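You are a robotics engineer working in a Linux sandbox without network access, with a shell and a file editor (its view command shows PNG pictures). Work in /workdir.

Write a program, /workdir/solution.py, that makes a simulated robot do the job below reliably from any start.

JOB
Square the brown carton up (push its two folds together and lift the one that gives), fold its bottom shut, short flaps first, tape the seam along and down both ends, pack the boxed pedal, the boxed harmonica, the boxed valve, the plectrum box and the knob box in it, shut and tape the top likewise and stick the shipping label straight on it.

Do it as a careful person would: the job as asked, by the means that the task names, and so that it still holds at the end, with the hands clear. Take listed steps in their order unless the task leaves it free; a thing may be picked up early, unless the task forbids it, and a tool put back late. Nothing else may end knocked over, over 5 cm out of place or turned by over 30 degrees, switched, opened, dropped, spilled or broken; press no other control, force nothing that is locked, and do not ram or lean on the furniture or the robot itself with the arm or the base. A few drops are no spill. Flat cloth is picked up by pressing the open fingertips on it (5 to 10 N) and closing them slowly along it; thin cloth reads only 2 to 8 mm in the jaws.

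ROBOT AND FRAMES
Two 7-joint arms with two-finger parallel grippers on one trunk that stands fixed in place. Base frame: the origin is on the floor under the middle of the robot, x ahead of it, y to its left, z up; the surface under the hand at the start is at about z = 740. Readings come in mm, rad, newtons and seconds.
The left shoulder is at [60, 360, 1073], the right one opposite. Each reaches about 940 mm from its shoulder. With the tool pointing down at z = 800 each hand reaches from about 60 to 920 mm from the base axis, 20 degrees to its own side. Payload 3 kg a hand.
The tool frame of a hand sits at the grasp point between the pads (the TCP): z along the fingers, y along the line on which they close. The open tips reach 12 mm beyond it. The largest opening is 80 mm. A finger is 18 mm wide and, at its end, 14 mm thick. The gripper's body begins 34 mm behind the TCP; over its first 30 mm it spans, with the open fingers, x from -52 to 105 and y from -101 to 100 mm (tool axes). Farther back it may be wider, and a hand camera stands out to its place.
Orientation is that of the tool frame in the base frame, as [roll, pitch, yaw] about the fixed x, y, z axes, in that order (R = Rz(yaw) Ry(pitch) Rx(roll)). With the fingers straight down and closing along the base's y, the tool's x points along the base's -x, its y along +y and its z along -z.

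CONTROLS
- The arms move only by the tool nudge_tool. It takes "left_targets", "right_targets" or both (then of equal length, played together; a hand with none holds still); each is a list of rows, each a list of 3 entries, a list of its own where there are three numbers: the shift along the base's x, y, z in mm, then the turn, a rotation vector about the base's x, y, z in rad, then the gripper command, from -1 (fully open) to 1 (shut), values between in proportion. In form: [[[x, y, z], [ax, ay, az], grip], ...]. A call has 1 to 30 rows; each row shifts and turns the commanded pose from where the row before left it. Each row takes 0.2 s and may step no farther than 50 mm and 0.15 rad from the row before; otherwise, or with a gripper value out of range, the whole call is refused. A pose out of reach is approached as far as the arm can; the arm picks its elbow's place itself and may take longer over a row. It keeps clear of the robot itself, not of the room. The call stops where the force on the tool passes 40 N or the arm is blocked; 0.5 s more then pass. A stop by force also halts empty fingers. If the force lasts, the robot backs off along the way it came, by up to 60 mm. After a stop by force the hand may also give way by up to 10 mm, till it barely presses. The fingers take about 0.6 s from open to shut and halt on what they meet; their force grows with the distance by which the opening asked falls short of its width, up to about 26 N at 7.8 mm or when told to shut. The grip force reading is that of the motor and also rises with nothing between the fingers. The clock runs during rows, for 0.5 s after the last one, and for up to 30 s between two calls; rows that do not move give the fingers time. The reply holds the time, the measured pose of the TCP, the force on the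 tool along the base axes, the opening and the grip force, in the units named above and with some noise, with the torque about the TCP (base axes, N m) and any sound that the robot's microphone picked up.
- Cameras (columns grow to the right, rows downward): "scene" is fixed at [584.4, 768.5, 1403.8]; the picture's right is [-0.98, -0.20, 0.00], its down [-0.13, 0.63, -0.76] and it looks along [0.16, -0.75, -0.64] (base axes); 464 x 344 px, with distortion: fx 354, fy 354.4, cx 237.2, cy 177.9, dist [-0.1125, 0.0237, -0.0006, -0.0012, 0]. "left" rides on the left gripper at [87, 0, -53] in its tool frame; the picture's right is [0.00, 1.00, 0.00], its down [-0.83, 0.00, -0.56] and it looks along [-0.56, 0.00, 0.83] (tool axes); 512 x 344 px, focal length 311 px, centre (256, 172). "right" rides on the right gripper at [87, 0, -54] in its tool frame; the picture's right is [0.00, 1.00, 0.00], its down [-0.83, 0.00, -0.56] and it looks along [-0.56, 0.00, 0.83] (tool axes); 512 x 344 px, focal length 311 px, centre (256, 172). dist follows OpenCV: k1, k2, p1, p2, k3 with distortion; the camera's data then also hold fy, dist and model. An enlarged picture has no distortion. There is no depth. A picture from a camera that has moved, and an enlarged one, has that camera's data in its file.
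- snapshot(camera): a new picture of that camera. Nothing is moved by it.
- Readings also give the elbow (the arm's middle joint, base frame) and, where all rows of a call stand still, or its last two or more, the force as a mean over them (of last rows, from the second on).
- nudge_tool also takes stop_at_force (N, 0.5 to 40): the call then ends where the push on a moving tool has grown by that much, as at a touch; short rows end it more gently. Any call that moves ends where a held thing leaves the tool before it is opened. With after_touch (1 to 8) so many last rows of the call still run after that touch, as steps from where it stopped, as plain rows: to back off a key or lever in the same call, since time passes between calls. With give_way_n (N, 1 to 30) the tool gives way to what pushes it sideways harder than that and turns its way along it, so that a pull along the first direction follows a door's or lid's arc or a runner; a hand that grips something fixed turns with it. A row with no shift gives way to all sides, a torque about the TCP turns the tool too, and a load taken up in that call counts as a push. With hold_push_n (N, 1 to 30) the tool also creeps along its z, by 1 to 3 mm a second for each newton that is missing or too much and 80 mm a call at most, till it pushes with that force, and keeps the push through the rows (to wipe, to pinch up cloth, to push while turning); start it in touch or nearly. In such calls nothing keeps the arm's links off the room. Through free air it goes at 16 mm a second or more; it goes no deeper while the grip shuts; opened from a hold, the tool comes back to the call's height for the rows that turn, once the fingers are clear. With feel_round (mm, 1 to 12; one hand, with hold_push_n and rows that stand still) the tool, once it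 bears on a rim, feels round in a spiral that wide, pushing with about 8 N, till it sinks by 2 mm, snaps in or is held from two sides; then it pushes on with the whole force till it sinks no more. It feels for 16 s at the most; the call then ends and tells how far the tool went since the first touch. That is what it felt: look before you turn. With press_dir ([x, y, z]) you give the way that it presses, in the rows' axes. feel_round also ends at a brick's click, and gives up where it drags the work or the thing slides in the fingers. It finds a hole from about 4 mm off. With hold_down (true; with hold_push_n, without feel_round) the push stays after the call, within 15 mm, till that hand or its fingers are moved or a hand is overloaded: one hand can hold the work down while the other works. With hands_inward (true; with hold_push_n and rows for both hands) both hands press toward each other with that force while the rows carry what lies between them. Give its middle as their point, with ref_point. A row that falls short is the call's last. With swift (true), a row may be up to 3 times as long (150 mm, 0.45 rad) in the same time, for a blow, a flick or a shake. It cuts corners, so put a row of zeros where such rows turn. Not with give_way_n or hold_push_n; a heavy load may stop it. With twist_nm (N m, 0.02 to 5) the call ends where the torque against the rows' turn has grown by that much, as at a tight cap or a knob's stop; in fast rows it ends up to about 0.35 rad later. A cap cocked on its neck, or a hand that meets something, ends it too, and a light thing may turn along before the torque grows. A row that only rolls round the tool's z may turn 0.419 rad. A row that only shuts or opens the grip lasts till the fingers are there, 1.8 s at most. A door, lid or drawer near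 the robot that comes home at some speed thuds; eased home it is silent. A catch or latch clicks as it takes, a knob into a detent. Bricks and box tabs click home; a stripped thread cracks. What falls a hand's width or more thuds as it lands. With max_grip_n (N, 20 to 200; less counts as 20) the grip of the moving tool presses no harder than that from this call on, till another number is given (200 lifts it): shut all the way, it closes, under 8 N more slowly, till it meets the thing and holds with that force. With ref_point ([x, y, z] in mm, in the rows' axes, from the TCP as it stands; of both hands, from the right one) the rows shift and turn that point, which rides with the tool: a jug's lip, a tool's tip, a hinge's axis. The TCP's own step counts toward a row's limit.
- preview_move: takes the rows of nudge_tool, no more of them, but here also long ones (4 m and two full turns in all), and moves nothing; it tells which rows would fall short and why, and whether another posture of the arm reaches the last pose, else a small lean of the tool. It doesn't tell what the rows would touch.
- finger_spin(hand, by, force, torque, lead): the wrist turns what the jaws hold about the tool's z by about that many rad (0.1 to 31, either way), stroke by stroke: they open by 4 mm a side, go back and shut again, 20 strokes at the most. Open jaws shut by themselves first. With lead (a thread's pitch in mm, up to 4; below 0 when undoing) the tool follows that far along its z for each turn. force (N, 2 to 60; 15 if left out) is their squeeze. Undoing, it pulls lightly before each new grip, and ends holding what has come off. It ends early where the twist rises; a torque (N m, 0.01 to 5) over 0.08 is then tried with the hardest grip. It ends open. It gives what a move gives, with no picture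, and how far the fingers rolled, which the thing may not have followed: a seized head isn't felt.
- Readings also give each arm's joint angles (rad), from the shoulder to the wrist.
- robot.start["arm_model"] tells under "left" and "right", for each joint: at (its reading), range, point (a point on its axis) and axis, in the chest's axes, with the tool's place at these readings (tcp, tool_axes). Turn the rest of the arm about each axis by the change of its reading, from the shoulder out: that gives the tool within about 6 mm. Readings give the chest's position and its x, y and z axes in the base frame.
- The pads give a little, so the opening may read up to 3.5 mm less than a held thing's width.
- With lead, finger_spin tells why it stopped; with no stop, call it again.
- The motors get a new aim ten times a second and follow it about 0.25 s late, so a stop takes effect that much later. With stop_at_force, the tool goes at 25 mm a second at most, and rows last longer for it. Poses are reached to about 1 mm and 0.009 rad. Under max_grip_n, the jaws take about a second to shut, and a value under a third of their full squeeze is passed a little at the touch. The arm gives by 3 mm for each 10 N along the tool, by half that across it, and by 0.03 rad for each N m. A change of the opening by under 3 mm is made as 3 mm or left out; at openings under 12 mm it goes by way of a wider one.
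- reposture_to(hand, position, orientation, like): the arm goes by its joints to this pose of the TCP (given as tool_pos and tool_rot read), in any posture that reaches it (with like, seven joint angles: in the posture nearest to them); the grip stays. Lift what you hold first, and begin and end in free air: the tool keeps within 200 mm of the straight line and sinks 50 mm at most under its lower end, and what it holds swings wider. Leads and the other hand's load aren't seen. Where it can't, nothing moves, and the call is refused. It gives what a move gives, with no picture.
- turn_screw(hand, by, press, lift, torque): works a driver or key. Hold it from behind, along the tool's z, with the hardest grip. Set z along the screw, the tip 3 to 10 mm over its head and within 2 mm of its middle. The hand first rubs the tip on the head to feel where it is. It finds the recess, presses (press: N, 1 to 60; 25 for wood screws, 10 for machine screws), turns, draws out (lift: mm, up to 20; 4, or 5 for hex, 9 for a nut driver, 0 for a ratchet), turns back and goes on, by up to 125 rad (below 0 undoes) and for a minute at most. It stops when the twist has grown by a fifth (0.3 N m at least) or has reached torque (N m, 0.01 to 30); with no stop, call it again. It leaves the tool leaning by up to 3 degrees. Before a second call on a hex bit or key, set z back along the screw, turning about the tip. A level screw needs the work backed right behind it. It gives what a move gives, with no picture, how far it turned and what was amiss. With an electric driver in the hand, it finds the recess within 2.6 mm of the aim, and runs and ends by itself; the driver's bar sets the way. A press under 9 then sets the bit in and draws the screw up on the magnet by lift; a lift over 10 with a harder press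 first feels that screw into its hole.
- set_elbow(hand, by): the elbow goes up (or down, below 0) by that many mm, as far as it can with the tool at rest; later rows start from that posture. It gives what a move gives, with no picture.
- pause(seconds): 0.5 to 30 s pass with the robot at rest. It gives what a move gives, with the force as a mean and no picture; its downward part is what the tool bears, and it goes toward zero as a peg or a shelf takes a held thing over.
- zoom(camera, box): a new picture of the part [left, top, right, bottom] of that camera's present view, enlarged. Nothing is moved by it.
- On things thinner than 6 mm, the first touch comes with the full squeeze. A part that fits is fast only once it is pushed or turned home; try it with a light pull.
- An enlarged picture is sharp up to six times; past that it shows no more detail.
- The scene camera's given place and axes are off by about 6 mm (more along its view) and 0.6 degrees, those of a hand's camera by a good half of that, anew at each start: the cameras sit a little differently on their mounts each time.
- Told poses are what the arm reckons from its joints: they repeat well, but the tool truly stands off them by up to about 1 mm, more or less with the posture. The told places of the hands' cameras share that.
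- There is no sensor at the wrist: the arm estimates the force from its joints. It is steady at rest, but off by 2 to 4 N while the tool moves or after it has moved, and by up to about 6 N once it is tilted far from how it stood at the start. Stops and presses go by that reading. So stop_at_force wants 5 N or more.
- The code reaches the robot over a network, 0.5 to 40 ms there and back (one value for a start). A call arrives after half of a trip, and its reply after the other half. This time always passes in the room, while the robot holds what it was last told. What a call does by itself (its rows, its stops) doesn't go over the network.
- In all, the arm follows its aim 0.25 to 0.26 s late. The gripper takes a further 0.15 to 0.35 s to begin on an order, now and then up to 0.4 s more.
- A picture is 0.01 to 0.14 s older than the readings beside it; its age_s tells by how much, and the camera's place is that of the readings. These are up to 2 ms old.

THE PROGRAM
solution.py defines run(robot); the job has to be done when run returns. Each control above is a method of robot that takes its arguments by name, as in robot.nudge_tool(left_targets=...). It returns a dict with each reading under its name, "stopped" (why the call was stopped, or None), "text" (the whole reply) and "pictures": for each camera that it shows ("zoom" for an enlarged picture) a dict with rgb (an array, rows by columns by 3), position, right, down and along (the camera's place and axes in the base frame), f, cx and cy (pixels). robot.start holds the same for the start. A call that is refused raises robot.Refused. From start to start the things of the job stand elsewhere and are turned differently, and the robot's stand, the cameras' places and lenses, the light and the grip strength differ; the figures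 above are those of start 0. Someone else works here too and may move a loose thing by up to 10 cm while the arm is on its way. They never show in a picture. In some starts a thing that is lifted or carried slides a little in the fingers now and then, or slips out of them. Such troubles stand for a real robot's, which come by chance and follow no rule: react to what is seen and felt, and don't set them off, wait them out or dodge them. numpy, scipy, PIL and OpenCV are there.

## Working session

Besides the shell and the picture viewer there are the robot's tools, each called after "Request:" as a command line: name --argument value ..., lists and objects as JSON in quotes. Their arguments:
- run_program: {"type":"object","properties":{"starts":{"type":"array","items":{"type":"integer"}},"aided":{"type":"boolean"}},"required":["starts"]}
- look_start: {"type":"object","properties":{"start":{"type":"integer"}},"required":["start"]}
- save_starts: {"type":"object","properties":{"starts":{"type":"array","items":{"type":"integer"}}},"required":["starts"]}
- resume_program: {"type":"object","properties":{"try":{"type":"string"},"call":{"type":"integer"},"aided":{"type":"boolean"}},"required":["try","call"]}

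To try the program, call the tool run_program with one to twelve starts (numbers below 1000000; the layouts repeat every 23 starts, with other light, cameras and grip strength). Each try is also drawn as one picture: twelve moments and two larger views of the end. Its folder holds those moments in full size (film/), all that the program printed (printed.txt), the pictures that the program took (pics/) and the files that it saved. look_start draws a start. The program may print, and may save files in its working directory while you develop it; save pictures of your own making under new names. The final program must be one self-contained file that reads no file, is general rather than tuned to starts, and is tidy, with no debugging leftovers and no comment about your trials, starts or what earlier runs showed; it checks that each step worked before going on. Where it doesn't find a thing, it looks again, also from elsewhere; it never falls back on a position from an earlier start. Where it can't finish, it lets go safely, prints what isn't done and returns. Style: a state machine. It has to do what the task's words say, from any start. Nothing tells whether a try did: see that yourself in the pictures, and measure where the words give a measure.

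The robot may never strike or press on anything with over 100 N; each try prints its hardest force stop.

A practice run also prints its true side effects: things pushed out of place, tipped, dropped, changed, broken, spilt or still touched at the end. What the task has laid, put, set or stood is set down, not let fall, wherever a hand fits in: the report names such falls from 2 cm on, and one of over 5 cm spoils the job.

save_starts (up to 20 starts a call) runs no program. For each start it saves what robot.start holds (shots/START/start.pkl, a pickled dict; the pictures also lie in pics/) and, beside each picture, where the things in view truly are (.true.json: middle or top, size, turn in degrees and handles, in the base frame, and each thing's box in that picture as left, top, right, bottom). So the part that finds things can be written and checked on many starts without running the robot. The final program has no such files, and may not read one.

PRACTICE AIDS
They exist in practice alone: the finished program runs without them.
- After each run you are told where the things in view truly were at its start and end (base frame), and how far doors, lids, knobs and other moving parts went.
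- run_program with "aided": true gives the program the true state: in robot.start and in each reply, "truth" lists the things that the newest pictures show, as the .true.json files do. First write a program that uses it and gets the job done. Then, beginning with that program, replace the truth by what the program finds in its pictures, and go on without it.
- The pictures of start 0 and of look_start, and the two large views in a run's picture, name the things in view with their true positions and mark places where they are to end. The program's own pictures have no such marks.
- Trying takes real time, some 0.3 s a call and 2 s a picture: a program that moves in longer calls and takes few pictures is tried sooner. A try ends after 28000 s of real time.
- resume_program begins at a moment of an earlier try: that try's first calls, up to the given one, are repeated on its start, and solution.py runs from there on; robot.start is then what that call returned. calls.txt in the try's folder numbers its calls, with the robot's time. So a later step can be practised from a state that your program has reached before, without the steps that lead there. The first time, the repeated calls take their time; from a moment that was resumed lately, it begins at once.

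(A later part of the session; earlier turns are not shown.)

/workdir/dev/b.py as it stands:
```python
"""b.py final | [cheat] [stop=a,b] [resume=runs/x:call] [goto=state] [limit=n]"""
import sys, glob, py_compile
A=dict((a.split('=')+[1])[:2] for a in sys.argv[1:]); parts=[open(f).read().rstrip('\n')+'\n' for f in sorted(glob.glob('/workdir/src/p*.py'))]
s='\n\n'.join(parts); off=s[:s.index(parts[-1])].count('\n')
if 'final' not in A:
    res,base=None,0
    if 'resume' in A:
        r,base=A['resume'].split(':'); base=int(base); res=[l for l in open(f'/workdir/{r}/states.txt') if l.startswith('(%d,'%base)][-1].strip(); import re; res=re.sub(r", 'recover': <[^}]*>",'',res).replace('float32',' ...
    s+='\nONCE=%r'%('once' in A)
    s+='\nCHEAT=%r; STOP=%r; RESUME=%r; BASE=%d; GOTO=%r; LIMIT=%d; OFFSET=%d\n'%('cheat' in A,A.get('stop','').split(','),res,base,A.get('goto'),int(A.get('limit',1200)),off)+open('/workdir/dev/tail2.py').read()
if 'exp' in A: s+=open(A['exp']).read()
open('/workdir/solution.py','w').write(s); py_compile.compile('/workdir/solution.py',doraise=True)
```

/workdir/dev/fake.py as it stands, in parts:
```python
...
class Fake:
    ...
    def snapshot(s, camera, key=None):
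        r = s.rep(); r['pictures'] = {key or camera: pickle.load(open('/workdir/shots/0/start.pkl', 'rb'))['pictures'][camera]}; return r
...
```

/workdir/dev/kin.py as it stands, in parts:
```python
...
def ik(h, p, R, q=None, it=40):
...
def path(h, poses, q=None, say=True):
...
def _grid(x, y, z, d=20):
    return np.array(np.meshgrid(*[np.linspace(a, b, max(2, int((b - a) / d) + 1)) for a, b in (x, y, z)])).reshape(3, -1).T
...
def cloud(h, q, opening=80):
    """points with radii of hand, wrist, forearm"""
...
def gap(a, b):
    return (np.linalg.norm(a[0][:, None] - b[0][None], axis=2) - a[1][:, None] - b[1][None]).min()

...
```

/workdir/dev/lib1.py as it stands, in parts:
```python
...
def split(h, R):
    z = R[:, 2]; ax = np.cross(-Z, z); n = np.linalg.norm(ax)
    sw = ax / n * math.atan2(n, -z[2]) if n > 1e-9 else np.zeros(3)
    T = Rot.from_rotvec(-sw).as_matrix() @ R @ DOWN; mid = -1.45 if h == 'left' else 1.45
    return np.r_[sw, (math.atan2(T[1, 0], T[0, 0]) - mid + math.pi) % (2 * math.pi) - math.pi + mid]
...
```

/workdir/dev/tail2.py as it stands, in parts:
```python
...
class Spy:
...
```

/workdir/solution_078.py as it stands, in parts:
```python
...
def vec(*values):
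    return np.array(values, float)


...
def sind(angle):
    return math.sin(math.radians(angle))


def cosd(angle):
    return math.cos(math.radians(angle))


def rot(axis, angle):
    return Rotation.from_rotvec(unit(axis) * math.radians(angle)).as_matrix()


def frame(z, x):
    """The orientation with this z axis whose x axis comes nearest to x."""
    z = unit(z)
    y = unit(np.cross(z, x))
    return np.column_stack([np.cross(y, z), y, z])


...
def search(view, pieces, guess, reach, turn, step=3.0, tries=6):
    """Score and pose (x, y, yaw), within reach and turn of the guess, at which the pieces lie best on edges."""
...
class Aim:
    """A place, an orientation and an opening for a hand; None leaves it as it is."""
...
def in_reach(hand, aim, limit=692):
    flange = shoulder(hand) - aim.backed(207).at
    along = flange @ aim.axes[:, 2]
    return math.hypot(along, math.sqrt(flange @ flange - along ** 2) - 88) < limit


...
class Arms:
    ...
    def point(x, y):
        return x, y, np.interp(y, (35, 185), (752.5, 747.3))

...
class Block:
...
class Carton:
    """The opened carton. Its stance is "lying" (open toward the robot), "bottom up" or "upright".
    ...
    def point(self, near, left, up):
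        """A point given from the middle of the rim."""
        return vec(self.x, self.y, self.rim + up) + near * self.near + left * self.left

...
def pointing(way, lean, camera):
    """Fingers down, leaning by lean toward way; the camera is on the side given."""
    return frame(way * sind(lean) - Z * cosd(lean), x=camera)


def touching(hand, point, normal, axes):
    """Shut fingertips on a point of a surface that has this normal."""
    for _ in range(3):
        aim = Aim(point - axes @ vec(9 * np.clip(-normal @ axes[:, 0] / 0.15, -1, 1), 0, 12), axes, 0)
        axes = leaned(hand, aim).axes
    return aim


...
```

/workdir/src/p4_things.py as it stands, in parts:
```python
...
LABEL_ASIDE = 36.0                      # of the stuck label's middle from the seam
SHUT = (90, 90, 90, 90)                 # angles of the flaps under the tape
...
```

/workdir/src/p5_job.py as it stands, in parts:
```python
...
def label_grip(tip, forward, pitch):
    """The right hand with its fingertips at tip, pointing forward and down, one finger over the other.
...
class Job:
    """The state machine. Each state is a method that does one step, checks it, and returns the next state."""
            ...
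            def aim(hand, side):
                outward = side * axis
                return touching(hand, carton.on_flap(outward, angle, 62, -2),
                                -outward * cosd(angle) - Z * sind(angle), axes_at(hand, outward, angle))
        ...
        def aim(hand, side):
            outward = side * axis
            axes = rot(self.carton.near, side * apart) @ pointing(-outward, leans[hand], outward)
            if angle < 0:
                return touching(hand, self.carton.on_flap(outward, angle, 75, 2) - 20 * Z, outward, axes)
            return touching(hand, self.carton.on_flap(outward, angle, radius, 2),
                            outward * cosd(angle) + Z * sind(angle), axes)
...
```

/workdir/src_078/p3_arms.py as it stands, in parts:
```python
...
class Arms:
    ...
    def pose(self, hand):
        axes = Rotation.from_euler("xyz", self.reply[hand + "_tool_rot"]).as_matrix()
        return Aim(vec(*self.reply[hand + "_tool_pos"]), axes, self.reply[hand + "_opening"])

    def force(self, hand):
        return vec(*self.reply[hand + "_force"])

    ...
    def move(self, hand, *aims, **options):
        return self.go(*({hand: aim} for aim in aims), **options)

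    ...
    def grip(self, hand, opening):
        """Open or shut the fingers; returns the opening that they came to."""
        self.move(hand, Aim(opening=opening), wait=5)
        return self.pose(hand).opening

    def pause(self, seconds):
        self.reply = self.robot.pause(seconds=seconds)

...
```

```bash
cd /workdir && cat > dev/e42.py <<'E'
import sys; sys.path.insert(0,'dev'); sys.path.insert(0,'.')
import kin, numpy as np, glob, re
from solution_078 import *
np.set_printoptions(precision=2, suppress=True, linewidth=200)
L={}
for d in sorted(glob.glob('runs/07[1-7]_*/log.txt')):
    t=open(d).read(); b=re.search(r'corner ([-\d.]+),([-\d.]+)',t); l=re.search(r'see label\s+([-\d.]+),([-\d.]+),([-\d.]+)',t); g=re.search(r'see gun\s+([-\d.]+),([-\d.]+),([-\d.]+)',t)
    if b and l and g: L.setdefault(int(d.split('start')[1].split('/')[0])%23,(vec(*map(float,l.groups())),float(b.group(1)),float(b.group(2)),float(g.group(2))))
def lg(tip,f,pitch,slew):
    axes=frame(f*cosd(pitch)-Z*sind(pitch),x=np.cross(f,Z))@rot(Y,slew); return Aim(tip-12*axes[:,2],axes)
def clear(q,edge,by):
    P,r=kin.cloud('right',q,66)
    d=np.maximum(0,np.c_[edge-350-P[:,0],P[:,1]-by,P[:,2]-880]); g=np.linalg.norm(d,axis=1)-r
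    return g[:-21].min(), g[-21:].min()
for n,(l,edge,le,gy) in sorted(L.items()):
    out='%2d yaw %3.0f'%(n,l[2])
    for s in (20, float(np.interp(l[2],(-5,20),(20,36)))):
        f=rot(Z,l[2])@X; g=lg(vec(l[0],l[1],829)-33*f,f,45,s); cs=[]
        for back in (50,0):
            q,e,a=kin.ik('right',g.at-back*f,g.axes,[-0.1,.55,0,2,-2,.4,.5],80); cs.append(clear(q,edge,le-1008))
            if back: qq=q
        c=Carton(min(edge+150,662),float(np.clip(-15,gy+15+190,le-335-78.5)),-8,'upright'); q=[0,.3,.5,2,-1.4,.7,.2]; worst=0; reach=True; m4=9
        for near,up,p,left in ((45,1010-c.rim,50,-150),(45,135,45,0),(5,92,35,0),(5,68,35,0),(14,56,40,0),(24,38,47,0),(26.5,24,56,0),(25,8,59,0),(55,38,55,0),(100,90,55,0)):
            a=lg(c.point(near+4.5,36+left,up+1.75),-c.near,p,s); q,e,r=kin.ik('right',a.at,a.axes,q,60); worst=max(worst,e+r); reach&=in_reach('right',a,702); m4=min(m4,q[3])
        out+=' | s %.0f hand %2.0f arm %3.0f q1 %5.2f q5 %5.2f q6 %.2f  lay y %3.0f err %.0f %s q4 %.2f'%(s,*np.min(cs,0),*qq[[0,4,5]],c.y,worst,'ok' if reach else 'FAR',m4)
    print(out)
E
python3 dev/e42.py
```

```text
 0 yaw   0 | s 20 hand 39 arm 100 q1 -0.17 q5 -2.34 q6 0.33  lay y -15 err 0 ok q4 1.60 | s 23 hand 45 arm 107 q1 -0.13 q5 -2.24 q6 0.38  lay y -15 err 0 ok q4 1.55
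 1 yaw  17 | s 20 hand  3 arm  66 q1 -1.01 q5 -2.85 q6 0.24  lay y -24 err 0 ok q4 1.64 | s 34 hand 18 arm 102 q1 -0.27 q5 -2.74 q6 0.41  lay y -24 err 0 ok q4 1.40
 2 yaw -15 | s 20 hand 78 arm 146 q1 -0.12 q5 -2.09 q6 0.48  lay y -24 err 0 ok q4 1.64 | s 20 hand 78 arm 146 q1 -0.12 q5 -2.09 q6 0.48  lay y -24 err 0 ok q4 1.64
 3 yaw -12 | s 20 hand 74 arm 142 q1 -0.07 q5 -2.10 q6 0.53  lay y -15 err 0 ok q4 1.60 | s 20 hand 74 arm 142 q1 -0.07 q5 -2.10 q6 0.53  lay y -15 err 0 ok q4 1.60
 4 yaw -11 | s 20 hand 72 arm 138 q1  0.07 q5 -1.90 q6 0.65  lay y  27 err 0 ok q4 1.46 | s 20 hand 72 arm 138 q1  0.07 q5 -1.90 q6 0.65  lay y  27 err 0 ok q4 1.46
 5 yaw -20 | s 20 hand 91 arm 161 q1 -0.02 q5 -1.77 q6 0.59  lay y -15 err 0 ok q4 1.61 | s 20 hand 91 arm 161 q1 -0.02 q5 -1.77 q6 0.59  lay y -15 err 0 ok q4 1.61
 6 yaw -17 | s 20 hand 78 arm 144 q1 -0.11 q5 -1.88 q6 0.47  lay y -24 err 0 ok q4 1.64 | s 20 hand 78 arm 144 q1 -0.11 q5 -1.88 q6 0.47  lay y -24 err 0 ok q4 1.64
 7 yaw   9 | s 20 hand  5 arm  92 q1 -0.67 q5 -2.86 q6 0.30  lay y -24 err 0 ok q4 1.64 | s 29 hand 22 arm 111 q1 -0.27 q5 -2.67 q6 0.40  lay y -24 err 0 ok q4 1.50
 8 yaw -15 | s 20 hand 64 arm 137 q1 -0.08 q5 -2.07 q6 0.54  lay y -15 err 0 ok q4 1.61 | s 20 hand 64 arm 137 q1 -0.08 q5 -2.07 q6 0.54  lay y -15 err 0 ok q4 1.61
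 9 yaw  -0 | s 20 hand 49 arm 104 q1 -0.01 q5 -2.08 q6 0.47  lay y  30 err 0 ok q4 1.45 | s 23 hand 55 arm 112 q1  0.02 q5 -2.01 q6 0.52  lay y  30 err 0 ok q4 1.39
10 yaw  -5 | s 20 hand 46 arm 120 q1 -0.14 q5 -2.36 q6 0.45  lay y -15 err 0 ok q4 1.61 | s 20 hand 46 arm 120 q1 -0.14 q5 -2.36 q6 0.45  lay y -15 err 0 ok q4 1.61
11 yaw  -2 | s 20 hand 20 arm  93 q1 -0.11 q5 -2.27 q6 0.40  lay y -15 err 0 ok q4 1.60 | s 22 hand 24 arm  96 q1 -0.09 q5 -2.21 q6 0.44  lay y -15 err 0 ok q4 1.57
12 yaw -14 | s 20 hand 78 arm 145 q1 -0.19 q5 -2.20 q6 0.40  lay y -72 err 0 ok q4 1.78 | s 20 hand 78 arm 145 q1 -0.19 q5 -2.20 q6 0.40  lay y -72 err 0 ok q4 1.78
13 yaw -28 | s 20 hand 109 arm 188 q1 -0.04 q5 -1.72 q6 0.64  lay y -24 err 0 ok q4 1.63 | s 20 hand 109 arm 188 q1 -0.04 q5 -1.72 q6 0.64  lay y -24 err 0 ok q4 1.63
14 yaw  -0 | s 20 hand 45 arm 113 q1 -0.17 q5 -2.44 q6 0.38  lay y -15 err 0 ok q4 1.61 | s 23 hand 50 arm 118 q1 -0.13 q5 -2.34 q6 0.43  lay y -15 err 0 ok q4 1.56
15 yaw  -5 | s 20 hand 65 arm 122 q1 -0.11 q5 -2.14 q6 0.41  lay y -15 err 0 ok q4 1.62 | s 20 hand 65 arm 122 q1 -0.11 q5 -2.14 q6 0.41  lay y -15 err 0 ok q4 1.62
16 yaw   8 | s 20 hand  7 arm  93 q1 -0.79 q5 -2.86 q6 0.24  lay y -74 err 0 ok q4 1.78 | s 28 hand 22 arm 111 q1 -0.36 q5 -2.74 q6 0.33  lay y -74 err 0 ok q4 1.67
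17 yaw   0 | s 20 hand 39 arm 113 q1 -0.27 q5 -2.59 q6 0.33  lay y -22 err 0 ok q4 1.62 | s 23 hand 45 arm 118 q1 -0.22 q5 -2.48 q6 0.38  lay y -22 err 0 ok q4 1.57
18 yaw  15 | s 20 hand  3 arm  78 q1 -0.43 q5 -2.86 q6 0.21  lay y -15 err 0 ok q4 1.61 | s 33 hand 19 arm  97 q1 -0.17 q5 -2.50 q6 0.40  lay y -15 err 0 ok q4 1.38
19 yaw  22 | s 20 hand  0 arm  46 q1 -0.48 q5 -2.86 q6 0.12  lay y -15 err 0 ok q4 1.60 | s 36 hand 11 arm  75 q1 -0.14 q5 -2.48 q6 0.39  lay y -15 err 0 ok q4 1.31
20 yaw  14 | s 20 hand  3 arm  57 q1 -1.40 q5 -2.86 q6 0.37  lay y -22 err 0 ok q4 1.63 | s 32 hand 13 arm  92 q1 -0.33 q5 -2.86 q6 0.49  lay y -22 err 0 ok q4 1.43
21 yaw  14 | s 20 hand  3 arm  64 q1 -1.03 q5 -2.85 q6 0.18  lay y -72 err 0 ok q4 1.78 | s 32 hand 13 arm  95 q1 -0.39 q5 -2.83 q6 0.33  lay y -72 err 0 ok q4 1.61
22 yaw  -6 | s 20 hand 56 arm 125 q1 -0.12 q5 -2.31 q6 0.45  lay y -15 err 0 ok q4 1.61 | s 20 hand 56 arm 125 q1 -0.12 q5 -2.31 q6 0.45  lay y -15 err 0 ok q4 1.61
```

```bash
cd /workdir && cat > dev/e43.py <<'E'
import sys; sys.path.insert(0,'dev'); sys.path.insert(0,'.')
import kin, numpy as np
from solution_078 import *
def lg(tip,f,pitch,slew):
    axes=frame(f*cosd(pitch)-Z*sind(pitch),x=np.cross(f,Z))@rot(Y,slew); return Aim(tip-12*axes[:,2],axes)
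B=np.vstack([kin._grid((-20,20),(-101,101),(-75,-34),3),kin._grid((-52,-29),(-17,17),(-86,-48),4)])
F=kin._grid((-9,9),(-14,14),(-34,12),2)
c=Carton(660,-15,0,'upright'); box=Block(c.point(0,0,-50),np.eye(3),(227,157,103.5))
for s in (20,24,28,30,32,36):
    out=[]
    for near,up,p in ((5,92,35),(5,68,35),(14,56,40),(24,38,47),(26.5,24,56),(27,16,59),(26,10,59),(27,19,59),(55,38,55)):
        a=lg(c.point(near+4.5,36,up+1.75),-c.near,p,s); out.append('%3.0f/%3.0f'%(box.gap(a.at+B@a.axes.T),box.gap(a.at+F@a.axes.T)))
    print(s,*out)
E
python3 dev/e43.py; for d in runs/07[67]_*; do echo $d; grep "stick_label:" $d/trace.txt | cut -c1-170 | sed -n 4,7p; done
```

```text
20  30/ 79   6/ 55   2/ 43   5/ 26   8/ 14   6/  6   2/  0   8/  9  27/ 27
24  29/ 78   5/ 54   0/ 43   3/ 26   6/ 13   4/  6   0/ -0   7/  9  25/ 27
28  27/ 78   3/ 54  -1/ 43   1/ 25   4/ 13   3/  5  -1/ -1   5/  8  23/ 27
30  26/ 78   2/ 54  -2/ 42   0/ 25   3/ 12   2/  5  -2/ -1   3/  8  22/ 26
32  26/ 78   2/ 54  -2/ 42  -1/ 25   2/ 12   1/  5  -2/ -1   2/  8  21/ 26
36  24/ 77   1/ 53  -3/ 42  -1/ 25   1/ 12  -0/  4  -3/ -2   1/  7  19/ 26
runs/076_start24
runs/076_start36
runs/076_start51
runs/077_start24
runs/077_start33
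runs/077_start51
```

```bash
cd /workdir && for d in runs/07[67]_*; do echo $d; grep -v "see\|^\[" $d/log.txt; grep -c . $d/trace.txt; done; tail -32 runs/077_start51/trace.txt | cut -c1-150
```

```text
runs/076_start24
43
runs/076_start36
43
runs/076_start51
43
runs/077_start24
soft [543.0, -72.0, 914.0] -97.0
press [635.0, -84.0, 752.0] -98.0
56
runs/077_start33
soft [513.0, -44.0, 908.0] -116.0
press [539.0, -53.0, 909.0] -105.0
56
runs/077_start51
soft [631.0, -31.0, 752.0] -97.0
45
19 38s survey:204 nud r[ 665    3 1036] F[-1  2  1] o80.0 g0 q[ 0.49  0.33  0.08  1.88 -0.71  0.52 -2.03] 
21 41s survey:204 nud r[ 682  -90 1063] F[0 1 0] o80.0 g0 q[ 0.48  0.37 -0.02  1.61 -0.27  1.12 -0.98] 
22 42s survey:204 nud r[ 682  -90 1063] F[0 1 0] o80.0 g0 q[ 0.48  0.37 -0.02  1.61 -0.27  1.11 -0.98] 
24 46s survey:204 nud r[ 614    1 1016] F[0 0 0] o80.0 g0 q[ 0.68  0.42 -0.13  1.64  0.07  1.13  0.53] 
25 47s survey:204 nud r[ 614    0 1016] F[0 0 0] o80.0 g0 q[ 0.68  0.42 -0.13  1.64  0.07  1.13  0.53] 
27 50s survey:205 nud r[ 704 -220 1012] F[1 2 1] o80.0 g0 q[ 0.51  0.43 -0.17  1.7  -0.62  1.14 -0.85] 
28 52s survey:205 nud r[ 704 -219 1012] F[1 2 1] o80.0 g0 q[ 0.51  0.43 -0.17  1.7  -0.62  1.14 -0.85] 
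30 54s survey:206 nud r[ 634 -352 1031] F[1 2 0] o80.0 g0 q[ 0.48  0.15 -0.27  2.09 -0.91  1.1  -0.74] 
31 55s survey:206 nud r[ 634 -352 1031] F[0 1 0] o80.0 g0 q[ 0.48  0.16 -0.26  2.08 -0.92  1.12 -0.73] 
33 59s survey:211 nud r[ 500 -419 1080] F[0 1 0] o80.0 g0 q[ 0.38 -0.36 -0.48  2.39 -0.19  1.08  0.01] 
34 61s survey:211 rep l[ 500  420 1080] F[ 1 -2 -1] o80.0 g0 q[ 0.16 -0.33 -0.27  2.39 -0.1   1.07 -0.05] r[ 500 -420 1080] F[0 0 0] o80.0 g0 q[-0.04 
35 64s take_label:944 nud r[ 696 -361 1004] F[1 1 0] o80.0 g0 q[ 0.13  0.35  0.07  1.86 -0.97  1.14 -0.73] 
36 66s take_label:944 nud r[ 696 -361 1004] F[1 1 0] o80.0 g0 q[ 0.13  0.35  0.07  1.86 -0.97  1.14 -0.73] 
38 68s take_label:947 nud r[ 659 -409  838] F[-1  2  0] o65.9 g0 q[ 0.07  0.48 -0.09  2.14 -1.77  0.55  0.54] 
39 70s take_label:948 nud r[ 706 -426  838] F[0 2 0] o65.9 g0 q[ 0.03  0.57 -0.09  1.98 -1.69  0.51  0.42] 
40 73s take_label:949 nud r[ 706 -426  837] F[0 2 0] o0.3 g20 q[ 0.03  0.57 -0.09  1.98 -1.7   0.51  0.43] 
41 78s take_label:950 nud r[ 686 -420  967] F[ 0  2 -1] o0.3 g19 q[ 0.02  0.25 -0.07  2.14 -1.43  0.54  0.1 ] 
42 79s take_label:951 nud r[ 686 -420  967] F[ 0  2 -1] o0.3 g20 q[ 0.02  0.25 -0.07  2.14 -1.43  0.54  0.1 ] 
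44 83s None nud l[733 169 776] F[-1 -1 -1] o0.0 g14 q[ 0.19  0.86  0.03  1.59  0.65  0.7  -1.87] 
45 84s None nud l[733 170 763] F[-2 -1  0] o0.0 g14 q[ 0.19  0.89  0.03  1.58  0.65  0.69 -1.87] stopped in row 7 (left hand): the force on the tool c
46 86s None nud l[733 170 762] F[-10   0  25] o0.0 g14 q[ 0.19  0.89  0.03  1.58  0.65  0.68 -1.87] 
47 89s None nud r[ 686 -420  967] F[0 2 1] o0.3 g21 q[ 0.02  0.25 -0.07  2.14 -1.44  0.54  0.11] 
48 90s None rep l[734 170 762] F[-7 -2 24] o0.0 g13 q[ 0.19  0.89  0.03  1.58  0.65  0.68 -1.87] r[ 560 -172 1021] F[0 2 0] o0.3 g20 q[ 0.29 -0.05  0.
49 92s None nud r[577 -22 896] F[0 2 0] o0.3 g20 q[ 0.48  0.47  0.28  2.01 -1.3   0.98  0.37] 
50 95s None nud r[616 -27 851] F[0 3 0] o0.3 g20 q[ 0.55  0.62  0.19  1.91 -1.53  1.02  0.6 ] 
51 99s None nud r[598 -25 786] F[0 0 1] o0.3 g20 q[ 0.42  0.74  0.28  1.84 -1.26  0.89  0.27] 
52 100s None pau l[735 170 762] F[-6 -1 24] o0.0 g14 q[ 0.19  0.89  0.03  1.57  0.65  0.67 -1.87] r[598 -25 786] F[0 0 1] o0.3 g20 q[ 0.42  0.74  0.28
53 102s None nud r[597 -25 786] F[0 3 0] o14.4 g0 q[ 0.42  0.73  0.28  1.85 -1.26  0.89  0.28] 
54 104s None nud r[568 -21 800] F[0 3 0] o14.4 g0 q[ 0.44  0.66  0.3   1.93 -1.26  0.91  0.33] 
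55 107s None nud r[524 -16 852] F[ 1  2 -1] o14.4 g0 q[ 0.45  0.49  0.35  2.08 -1.18  0.94  0.31] 
56 108s None nud r[523 -16 962] F[ 0  2 -1] o14.4 g0 q[ 0.41  0.26  0.41  2.1  -0.98  1.02  0.1 ] 
57 110s None nud r[523 -16 962] F[ 0  2 -1] o14.4 g0 q[ 0.41  0.26  0.41  2.1  -0.99  1.02  0.1 ] 
```

```bash
cd /workdir && grep "see" runs/077_start33/log.txt | cut -c1-120; grep "see" runs/077_start24/log.txt | cut -c1-120; sed -n 1,3p runs/077_start33/trace.txt | cut -c1-100; grep -n "None" runs/077_start33/trace.txt | cut -c1-130 | head -30
```

```text
     see flat  662,-19,7.3  #4 x1
     see calibrate  664,-17,7.4  #7 x3
     see board  735,303,13 corner 508,439,0.0  #16 x1
     see calibrate  663,-17,7.3  #20 x3
     see gun  716,-274,-0.0  #29 x1
     see label  687,-457,-5.3  #32 x1
     see label  687,-457,-5.6  #36 x1
     see label_lies_at  0.0  #42 x1
     see flat  727,-52,10  #4 x1
     see calibrate  729,-49,11  #7 x3
     see board  707,275,-5.4 err 11,-1.2,0.6 corner 511,390,0.1 BAD #16 x1
     see calibrate  728,-50,11  #20 x3
     see gun  738,-322,-0.1  #29 x1
     see label  743,-506,17  #32 x1
     see label  743,-506,16  #36 x1
     see label_lies_at  0.0  #42 x1
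1 2s survey:200 nud l[ 500  420 1079] F[ 2  1 -1] o79.9 g0 q[-0.02 -0.32 -0.11  2.39 -0.04  1.07 -0.
2 8s survey:201 nud l[ 596    0 1106] F[ 2  2 -2] o79.9 g0 q[ 0.47  0.06  0.17  2.08 -0.9   0.55 -1.
3 9s survey:201 nud l[ 596    0 1106] F[ 2  2 -2] o79.9 g0 q[ 0.47  0.06  0.16  2.08 -0.9   0.54 -1.
31:43 84s None nud l[641 151 777] F[ 2 -2  2] o0.0 g20 q[ 0.35  0.67 -0.04  1.95  0.88  0.57 -2.02] 
32:44 84s None nud l[641 151 776] F[ 0 -2  3] o0.0 g19 q[ 0.35  0.67 -0.04  1.95  0.88  0.56 -2.01] stopped in row 3 (left hand): 
33:45 86s None nud l[643 152 770] F[-4  0 22] o0.0 g20 q[ 0.39  0.68 -0.07  1.94  0.84  0.53 -1.96] 
34:46 88s None nud r[ 627 -447  966] F[ 1  1 -2] o0.3 g25 q[ 0.26  0.14 -0.46  2.3  -1.89  0.25  0.3 ] 
35:47 91s None rep l[643 152 769] F[-4 -3 25] o0.0 g20 q[ 0.39  0.69 -0.08  1.94  0.83  0.53 -1.95] r[ 558 -190 1021] F[ 1  0 -2] 
36:48 93s None nud r[577 -40 896] F[ 2  0 -2] o0.3 g25 q[ 0.54  0.43  0.2   2.05 -1.29  0.94  0.38] 
37:49 95s None nud r[615 -45 852] F[ 2  1 -1] o0.3 g25 q[ 0.59  0.59  0.12  1.96 -1.52  0.97  0.61] 
38:50 100s None nud r[596 -43 786] F[ 3  1 -2] o0.3 g25 q[ 0.46  0.7   0.21  1.9  -1.25  0.84  0.29] 
39:51 101s None pau l[644 152 770] F[-2 -2 24] o0.0 g20 q[ 0.39  0.69 -0.08  1.94  0.83  0.53 -1.95] r[596 -43 786] F[ 3  1 -2] o0
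40:52 103s None nud r[597 -42 786] F[ 1  1 -1] o14.5 g0 q[ 0.46  0.7   0.21  1.89 -1.25  0.84  0.28] 
41:53 105s None nud r[568 -40 800] F[ 1  0 -1] o14.5 g0 q[ 0.48  0.62  0.22  1.98 -1.25  0.85  0.33] 
42:54 108s None nud r[523 -34 852] F[ 1  1 -2] o14.2 g0 q[ 0.49  0.45  0.28  2.13 -1.16  0.9   0.31] 
43:55 110s None nud r[523 -34 962] F[ 1  0 -4] o14.2 g0 q[ 0.46  0.22  0.33  2.15 -0.97  0.98  0.09] 
44:56 111s None nud r[522 -34 962] F[ 1  0 -4] o14.2 g0 q[ 0.46  0.22  0.33  2.15 -0.97  0.98  0.09] 
45:59 113s None nud r[523 -34 962] F[ 1  0 -5] o0.3 g25 q[ 0.46  0.22  0.33  2.15 -0.97  0.98  0.09] 
46:60 115s None rep l[644 152 769] F[-2 -1 25] o0.0 g19 q[ 0.39  0.69 -0.08  1.94  0.83  0.53 -1.95] r[ 559 -188 1020] F[ 3  0 -1]
47:61 118s None nud r[576 -42 897] F[ 2  0 -1] o0.3 g24 q[ 0.53  0.42  0.2   2.06 -1.3   0.93  0.38] 
48:62 120s None nud r[614 -47 853] F[1 0 0] o0.3 g24 q[ 0.58  0.58  0.12  1.96 -1.53  0.97  0.61] 
49:63 124s None nud r[596 -44 788] F[ 2  0 -1] o0.3 g24 q[ 0.45  0.69  0.21  1.9  -1.25  0.84  0.28] 
50:64 126s None nud r[597 -44 787] F[2 0 0] o0.3 g25 q[ 0.43  0.7   0.23  1.89 -1.21  0.84  0.22] stopped in row 6 (right hand): t
51:65 128s None pau l[644 152 769] F[-2 -2 25] o0.0 g19 q[ 0.39  0.69 -0.08  1.94  0.82  0.53 -1.95] r[595 -45 787] F[ 3 -1  1] o0
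52:66 129s None nud r[594 -43 781] F[ 1  0 -2] o14.2 g0 q[ 0.43  0.71  0.23  1.88 -1.2   0.83  0.21] 
53:67 132s None nud r[566 -40 800] F[ 1  1 -2] o14.2 g0 q[ 0.47  0.62  0.23  1.99 -1.25  0.85  0.33] 
54:68 134s None nud r[521 -34 852] F[ 1  1 -2] o14.2 g0 q[ 0.48  0.44  0.28  2.13 -1.16  0.89  0.31] 
55:69 136s None nud r[520 -34 962] F[ 2  1 -2] o14.2 g0 q[ 0.45  0.21  0.34  2.16 -0.97  0.97  0.08] 
56:70 137s None nud r[520 -34 961] F[ 1  1 -2] o14.2 g0 q[ 0.45  0.21  0.34  2.16 -0.97  0.97  0.09] 
```

```bash
cd /workdir && cat > dev/x5.py <<'E'

class Low(Carton):
    @property
    def rim(self): return 751.5
def run(robot):
    global VLOG, SLOG, LOG
    LOG = open('log.txt', 'w'); VLOG, SLOG = open('vision.txt', 'w'), open('states.txt', 'w')
    job = Job(Spy(robot)); arms, eyes = job.arms, job.eyes
    arms.aim['right'] = replace(arms.aim['right'], opening=0)
    carton = Low(628.4, -87.2, -7, 'upright', SHUT)
    def laying(near, up, pitch):
        return label_grip(carton.point(near + 4.5, LABEL_ASIDE, up + 1.75), -carton.near, pitch)
    def show(name):
        arms.robot.truth = {}; arms.robot.snapshot(camera='right')
        t = arms.robot.truth.get('shipping label'); print(name, t and t['centre'], t and t['yaw'], t and t.get('tilt'), flush=True)
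    arms.move("right", laying(45, 135, 45), step=25)
    arms.move("right", laying(5, 92, 35), step=10, wait=3)
    arms.move("right", laying(5, 68, 35), laying(14, 56, 40), laying(24, 38, 47), laying(26.5, 24, 56), step=4)
    if PRESS:
        arms.move("right", laying(27, 16, 59), laying(25, 8, 59), step=2, stop_at_force=12)
    arms.pause(1); show('laid')
    arms.move("right", replace(laying(27, 19, 59), opening=14), wait=4); show('opened')
    for step in RETREAT:
        arms.move("right", laying(*step), step=4); show(step)
    arms.move("right", laying(100, 90, 55), step=8); show('end')
PRESS = False
RETREAT = [(40, 18, 59), (62, 18, 59)]
E
python3 dev/b.py exp=dev/x5.py
```

```text
(no output)
```

Request:
resume_program --try "077_start33" --call 47 --aided true

```text
start 33: the program ran to its end; ended at 109 s after 13 calls; force stops 0; side effects: order label is still touched; order pedal is still touched; picture: runs/081_start33/film.png
truly, at the start (base frame, mm): brown carton middle [655.0, 58.0, 742.0], turned -83.0 degrees; boxed pedal middle [629.0, 279.0, 764.0], turned 103.0 degrees; brown carton inside top [611.0, 52.0, 818.0], turned -83.0 degrees; boxed harmonica middle [707.0, 296.0, 757.0], turned 103.0 degrees; boxed valve middle [775.0, 312.0, 759.0], turned 103.0 degrees; plectrum box middle [853.0, 286.0, 756.0], turned 103.0 degrees; knob box middle [834.0, 368.0, 758.0], turned 103.0 degrees; shipping label middle [688.0, -456.0, 815.0], turned -96.0 degrees; brown carton back bottom flap middle [586.0, -102.0, 751.0], turned to 0.0 degrees (shut 90.0, open 0.0); brown carton back wall middle [674.0, -91.0, 751.0], turned to 178.0 degrees (shut 90.0, open 0.0); goods board middle [736.0, 303.0, 744.0], turned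 103.0 degrees; red tape gun middle [681.0, -283.0, 769.0], turned 0.0 degrees; brown carton front bottom flap middle [567.0, 46.0, 742.0], turned to 0.0 degrees (shut 90.0, open 0.0); brown carton left bottom flap middle [567.0, 82.0, 748.0], turned to 0.0 degrees (shut 90.0, open 0.0); brown carton left wall middle [651.0, 92.0, 748.0], turned to 2.0 degrees (shut 90.0, open 0.0); brown carton back top flap middle [762.0, -80.0, 751.0], turned to 0.0 degrees (shut 90.0, open 0.0)
truly, at the end (base frame, mm): brown carton middle [609.0, 55.0, 742.0], turned -92.0 degrees; boxed pedal middle [630.0, 279.0, 764.0], turned 103.0 degrees; brown carton inside top [564.0, 56.0, 818.0], turned -92.0 degrees; boxed harmonica middle [708.0, 297.0, 757.0], turned 103.0 degrees; boxed valve middle [776.0, 312.0, 759.0], turned 103.0 degrees; plectrum box middle [854.0, 286.0, 756.0], turned 103.0 degrees; knob box middle [835.0, 368.0, 758.0], turned 103.0 degrees; shipping label middle [541.0, -43.0, 805.0], turned -100.0 degrees; brown carton left wall middle [610.0, 90.0, 748.0], turned to 2.0 degrees (shut 90.0, open 0.0); brown carton left top flap middle [695.0, 87.0, 748.0], turned to 0.0 degrees (shut 90.0, open 0.0); brown carton front top flap middle [697.0, 52.0, 742.0], turned to 0.0 degrees (shut 90.0, open 0.0); brown carton back bottom flap middle [515.0, -92.0, 751.0], turned to 0.0 degrees (shut 90.0, open 0.0); brown carton left bottom flap middle [525.0, 93.0, 748.0], turned to 0.0 degrees (shut 90.0, open 0.0); brown carton back wall middle [604.0, -95.0, 751.0], turned to 178.0 degrees (shut 90.0, open 0.0); brown carton front bottom flap middle [520.0, 58.0, 742.0], turned to 0.0 degrees (shut 90.0, open 0.0); goods board middle [737.0, 303.0, 744.0],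 turned 103.0 degrees
truly, parts that move: brown carton back bottom flap turns from 90 (shut) to 0 (open) degrees: 0 at the start, 0 to 0 on the way, 0 at the end; brown carton back wall turns from 90 (shut) to 0 (open) degrees: 178 at the start, 178 to 178 on the way, 178 at the end; brown carton front bottom flap turns from 90 (shut) to 0 (open) degrees: 0 at the start, 0 to 0 on the way, 0 at the end; brown carton left bottom flap turns from 90 (shut) to 0 (open) degrees: 0 at the start, 0 to 0 on the way, 0 at the end; brown carton left wall turns from 90 (shut) to 0 (open) degrees: 2 at the start, 2 to 2 on the way, 2 at the end; brown carton back top flap turns from 90 (shut) to 0 (open) degrees: 0 at the start, 0 to 0 on the way, 0 at the end; brown carton left top flap turns from 90 (shut) to 0 (open) degrees: 0 at the start, 0 to 0 on the way, 0 at the end; brown carton front top flap turns from 90 (shut) to 0 (open) degrees: 0 at the start, 0 to 0 on the way, 0 at the end
laid [640.0, -51.0, 773.0] -98.0 13
opened [637.0, -50.0, 769.0] -98.0 6
(40, 18, 59) [627.0, -50.0, 768.0] -99.0 21
(62, 18, 59) [605.0, -50.0, 768.0] -101.0 20
end [541.0, -43.0, 805.0] -100.0 62
```

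```bash
cd /workdir && cat > dev/e44.py <<'E'
import sys; sys.path.insert(0,'dev'); sys.path.insert(0,'.')
import kin, numpy as np, itertools
from solution_078 import *
from scipy.spatial import cKDTree
def lg(tip,f,pitch,slew):
    axes=frame(f*cosd(pitch)-Z*sind(pitch),x=np.cross(f,Z))@rot(Y,slew); return Aim(tip-12*axes[:,2],axes)
g=kin._grid
B=np.vstack([g((-20,20),(-101,101),(-75,-34),6),g((-30,30),(-95,95),(-100,-70),8),g((-52,-29),(-17,17),(-160,-48),6),g((30,105),(-20,20),(-86,-52),6),g((-9,9),(-21,21),(-34,12),5)])
W=vec(*((46*cosd(a),46*sind(a),z) for a in range(0,360,15) for z in range(-290,-100,10)))
B=np.vstack([B,W])
c=Carton(660,-15,-8,'upright'); box=Block(c.point(0,0,-50),rot(Z,-8),(227,157,103.5))
trees={}
for s in (20,33):
    P=[]
    for near,up,p in ((26.5,24,56),(27,16,59),(27,19,59),(41,28,57),(55,38,55),(78,64,55),(100,90,55)):
        a=lg(c.point(near+4.5,36,up+1.75),-c.near,p+(s-20)/4,s); P.append(a.at+B@a.axes.T)
    trees[s]=cKDTree(np.vstack(P))
res=[]
for n0,l0 in ((-40,56),(-40,46),(-44,62)):
  for lean,bear,cam in itertools.product((20,30,38,45,52,60),(-15,0,15,30,45,60,75),(0,30,60,90,120,150,180,-30,-60)):
    out=rot(Z,-bear)@c.left   # toward the wrist
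    ax=pointing(-out,lean,rot(Z,cam)@out); a=touching('left',c.point(n0,l0,2),Z,ax)
    if np.abs(a.axes-ax).max()>1e-6 or not in_reach('left',a): continue
    P=a.at+B@a.axes.T
    gs=[trees[s].query(P)[0].min() for s in (20,33)]; body=P[B[:,2]<-34]
    res.append((min(*gs,box.gap(body)+8),n0,l0,lean,bear,cam,*np.round(gs),round(box.gap(body)),round(body[:,2].min())))
res.sort(reverse=True)
for r in res[:14]: print(r)
print()
for r in [r for r in res if r[5]==0 and r[1:3]==(-40,56)][:12]: print(r)
E
python3 dev/e44.py
```

```text
(np.float64(13.55105198312727), -44, 62, 60, 15, -30, np.float64(27.0), np.float64(14.0), 26, 799)
(np.float64(8.574896267309311), -40, 56, 60, 15, -30, np.float64(21.0), np.float64(9.0), 22, 799)
(np.float64(5.477593421340334), -44, 62, 60, 0, -30, np.float64(18.0), np.float64(5.0), 29, 799)
(np.float64(3.2008723022247567), -40, 46, 60, 15, -30, np.float64(12.0), np.float64(3.0), 17, 799)
(np.float64(1.7351281921434567), -44, 62, 52, 15, -30, np.float64(13.0), np.float64(2.0), 28, 817)
(np.float64(1.6349534293404488), -44, 62, 52, 0, -30, np.float64(7.0), np.float64(2.0), 29, 817)
(np.float64(1.4030806965924667), -40, 56, 45, 30, -30, np.float64(4.0), np.float64(1.0), 16, 829)
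(np.float64(1.3581472281437201), -44, 62, 60, 15, -60, np.float64(4.0), np.float64(1.0), 25, 785)
(np.float64(1.3049799798129547), -44, 62, 60, 15, 0, np.float64(8.0), np.float64(1.0), 17, 794)
(np.float64(1.2709601133150015), -40, 46, 52, 15, -30, np.float64(2.0), np.float64(1.0), 19, 817)
(np.float64(1.2706856587923765), -40, 56, 45, 30, -60, np.float64(2.0), np.float64(1.0), 16, 813)
(np.float64(1.227067617605292), -44, 62, 52, 15, -60, np.float64(5.0), np.float64(1.0), 24, 800)
(np.float64(1.2220903634251004), -40, 46, 60, 0, -30, np.float64(4.0), np.float64(1.0), 18, 799)
(np.float64(1.169226686677032), -40, 56, 45, 30, 0, np.float64(2.0), np.float64(1.0), 26, 822)

(np.float64(1.169226686677032), -40, 56, 45, 30, 0, np.float64(2.0), np.float64(1.0), 26, 822)
(np.float64(0.6822299874492651), -40, 56, 30, 45, 0, np.float64(1.0), np.float64(1.0), 26, 852)
(np.float64(0.666087443425351), -40, 56, 60, 0, 0, np.float64(1.0), np.float64(1.0), 25, 794)
(np.float64(0.6442518804843241), -40, 56, 38, 30, 0, np.float64(1.0), np.float64(1.0), 29, 836)
(np.float64(0.6134882123953247), -40, 56, 60, 15, 0, np.float64(4.0), np.float64(1.0), 17, 794)
(np.float64(0.41884769839621927), -40, 56, 20, 60, 0, np.float64(0.0), np.float64(0.0), 28, 872)
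(np.float64(0.4084971529155681), -40, 56, 45, -15, 0, np.float64(0.0), np.float64(0.0), 30, 822)
(np.float64(0.3949537296609138), -40, 56, 30, 30, 0, np.float64(1.0), np.float64(0.0), 33, 852)
(np.float64(0.37977103385808864), -40, 56, 45, 0, 0, np.float64(0.0), np.float64(0.0), 30, 822)
(np.float64(0.3632743005926187), -40, 56, 52, 0, 0, np.float64(1.0), np.float64(0.0), 26, 809)
(np.float64(0.32758990914479347), -40, 56, 52, 15, 0, np.float64(2.0), np.float64(0.0), 24, 809)
(np.float64(0.2919117086639929), -40, 56, 20, 30, 0, np.float64(1.0), np.float64(0.0), 39, 872)
```

```bash
cd /workdir && cat > dev/x5.py <<'E'

class Low(Carton):
    @property
    def rim(self): return 751.5
def run(robot):
    global VLOG, SLOG, LOG
    LOG = open('log.txt', 'w'); VLOG, SLOG = open('vision.txt', 'w'), open('states.txt', 'w')
    job = Job(Spy(robot)); arms, eyes = job.arms, job.eyes
    arms.aim['right'] = replace(arms.aim['right'], opening=0)
    carton = Low(628.4, -87.2, -7, 'upright', SHUT)
    def laying(near, up, pitch):
        return label_grip(carton.point(near + 4.5, LABEL_ASIDE, up + 1.75), -carton.near, pitch)
    def show(name):
        arms.robot.truth = {}; arms.robot.snapshot(camera='right')
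        t = arms.robot.truth.get('shipping label'); print(name, t and t['centre'], t and t['yaw'], t and t.get('tilt'), arms.pose('right').at, arms.force('right'), arms.pose('right').opening, flush=True)
    arms.move("right", laying(45, 135, 45), step=25)
    arms.move("right", laying(5, 92, 35), step=10, wait=3)
    arms.move("right", laying(5, 68, 35), laying(14, 56, 40), laying(24, 38, 47), laying(26.5, 24, 56), step=4)
    if VARIANT == 1:
        print(arms.move("right", laying(27, 16, 59), laying(25, 8, 59), step=2, stop_at_force=12))
        arms.pause(1); show('laid')
        arms.move("right", replace(laying(27, 19, 59), opening=14), wait=4); show('opened')
    if VARIANT == 2:
        print(arms.move("right", laying(27, 16, 59), laying(25, 8, 59), step=2, stop_at_force=12)); show('laid')
        arms.grip("right", 14); show('opened')
        print(arms.move("right", replace(laying(22, 9, 61), opening=14), step=1.5, stop_at_force=15)); show('pushed')
        arms.move("right", replace(laying(30, 19, 59), opening=14), step=3); show('eased')
    arms.move("right", laying(55, 38, 55), step=4); show('back')
    arms.move("right", laying(100, 90, 55), step=8); show('end')
VARIANT = 1
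E
python3 dev/b.py exp=dev/x5.py
```

```text
(no output)
```

Request:
resume_program --try "077_start33" --call 47 --aided true

```text
start 33: the program ran to its end; ended at 111 s after 12 calls; force stops 0; side effects: order label is still touched; order pedal is still touched; order label does not stay where it was left; picture: runs/082_start33/film.png
truly, at the start (base frame, mm): brown carton middle [655.0, 58.0, 742.0], turned -83.0 degrees; boxed pedal middle [629.0, 279.0, 764.0], turned 103.0 degrees; brown carton inside top [611.0, 52.0, 818.0], turned -83.0 degrees; boxed harmonica middle [707.0, 296.0, 757.0], turned 103.0 degrees; boxed valve middle [775.0, 312.0, 759.0], turned 103.0 degrees; plectrum box middle [853.0, 286.0, 756.0], turned 103.0 degrees; knob box middle [834.0, 368.0, 758.0], turned 103.0 degrees; shipping label middle [688.0, -456.0, 815.0], turned -96.0 degrees; brown carton back bottom flap middle [586.0, -102.0, 751.0], turned to 0.0 degrees (shut 90.0, open 0.0); brown carton back wall middle [674.0, -91.0, 751.0], turned to 178.0 degrees (shut 90.0, open 0.0); goods board middle [736.0, 303.0, 744.0], turned 103.0 degrees; red tape gun middle [681.0, -283.0, 769.0], turned 0.0 degrees; brown carton front bottom flap middle [567.0, 46.0, 742.0], turned to 0.0 degrees (shut 90.0, open 0.0); brown carton left bottom flap middle [567.0, 82.0, 748.0], turned to 0.0 degrees (shut 90.0, open 0.0); brown carton left wall middle [651.0, 92.0, 748.0], turned to 2.0 degrees (shut 90.0, open 0.0); brown carton back top flap middle [762.0, -80.0, 751.0], turned to 0.0 degrees (shut 90.0, open 0.0)
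truly, at the end (base frame, mm): boxed pedal middle [630.0, 279.0, 764.0], turned 103.0 degrees; brown carton inside top [541.0, 64.0, 818.0], turned -104.0 degrees; boxed harmonica middle [708.0, 297.0, 757.0], turned 103.0 degrees; boxed valve middle [776.0, 312.0, 759.0], turned 103.0 degrees; plectrum box middle [854.0, 286.0, 756.0], turned 103.0 degrees; knob box middle [836.0, 368.0, 758.0], turned 103.0 degrees; shipping label middle [542.0, -48.0, 804.0], turned -116.0 degrees; brown carton left wall middle [593.0, 88.0, 748.0], turned to 2.0 degrees (shut 90.0, open 0.0); brown carton left top flap middle [675.0, 67.0, 748.0], turned to 0.0 degrees (shut 90.0, open 0.0); brown carton back wall middle [548.0, -92.0, 751.0], turned to 178.0 degrees (shut 90.0, open 0.0); brown carton back bottom flap middle [462.0, -71.0, 751.0], turned to 0.3 degrees (shut 90.0, open 0.0); brown carton front top flap middle [670.0, 32.0, 742.0], turned to 0.0 degrees (shut 90.0, open 0.0); brown carton left bottom flap middle [510.0, 108.0, 748.0], turned to 0.0 degrees (shut 90.0, open 0.0); brown carton front bottom flap middle [498.0, 75.0, 742.0], turned to 0.1 degrees (shut 90.0, open 0.0); brown carton back top flap middle [634.0, -113.0, 751.0], turned to 0.0 degrees (shut 90.0, open 0.0); goods board middle [737.0, 303.0, 744.0], turned 103.0 degrees
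truly, parts that move: brown carton back bottom flap turns from 90 (shut) to 0 (open) degrees: 0 at the start, 0 to 0.3 on the way, 0.3 at the end; brown carton back wall turns from 90 (shut) to 0 (open) degrees: 178 at the start, 178 to 178 on the way, 178 at the end; brown carton front bottom flap turns from 90 (shut) to 0 (open) degrees: 0 at the start, 0 to 0.1 on the way, 0.1 at the end; brown carton left bottom flap turns from 90 (shut) to 0 (open) degrees: 0 at the start, 0 to 0 on the way, 0 at the end; brown carton left wall turns from 90 (shut) to 0 (open) degrees: 2 at the start, 2 to 2 on the way, 2 at the end; brown carton back top flap turns from 90 (shut) to 0 (open) degrees: 0 at the start, 0 to 0 on the way, 0 at the end; brown carton left top flap turns from 90 (shut) to 0 (open) degrees: 0 at the start, 0 to 0 on the way, 0 at the end; brown carton front top flap turns from 90 (shut) to 0 (open) degrees: 0 at the start, 0 to 0 on the way, 0 at the end
True
laid [640.0, -50.0, 769.0] -98.0 0 [596.1 -42.3 779.3] [0.9 0.5 1.2] 0.3
opened [637.0, -51.0, 769.0] -97.0 6 [596.  -43.4 781.9] [ 0.1  0.4 -0.4] 14.5
back [604.0, -52.0, 778.0] -104.0 39 [567.9 -39.5 800.8] [ 2.   0.7 -2.5] 14.5
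end [542.0, -48.0, 804.0] -116.0 66 [522.3 -33.6 852.9] [ 1.4  1.6 -1.2] 13.9
```

```bash
cd /workdir && sed -i 's/^VARIANT = 1/VARIANT = 2/' dev/x5.py && python3 dev/b.py exp=dev/x5.py
```

```text
(no output)
```

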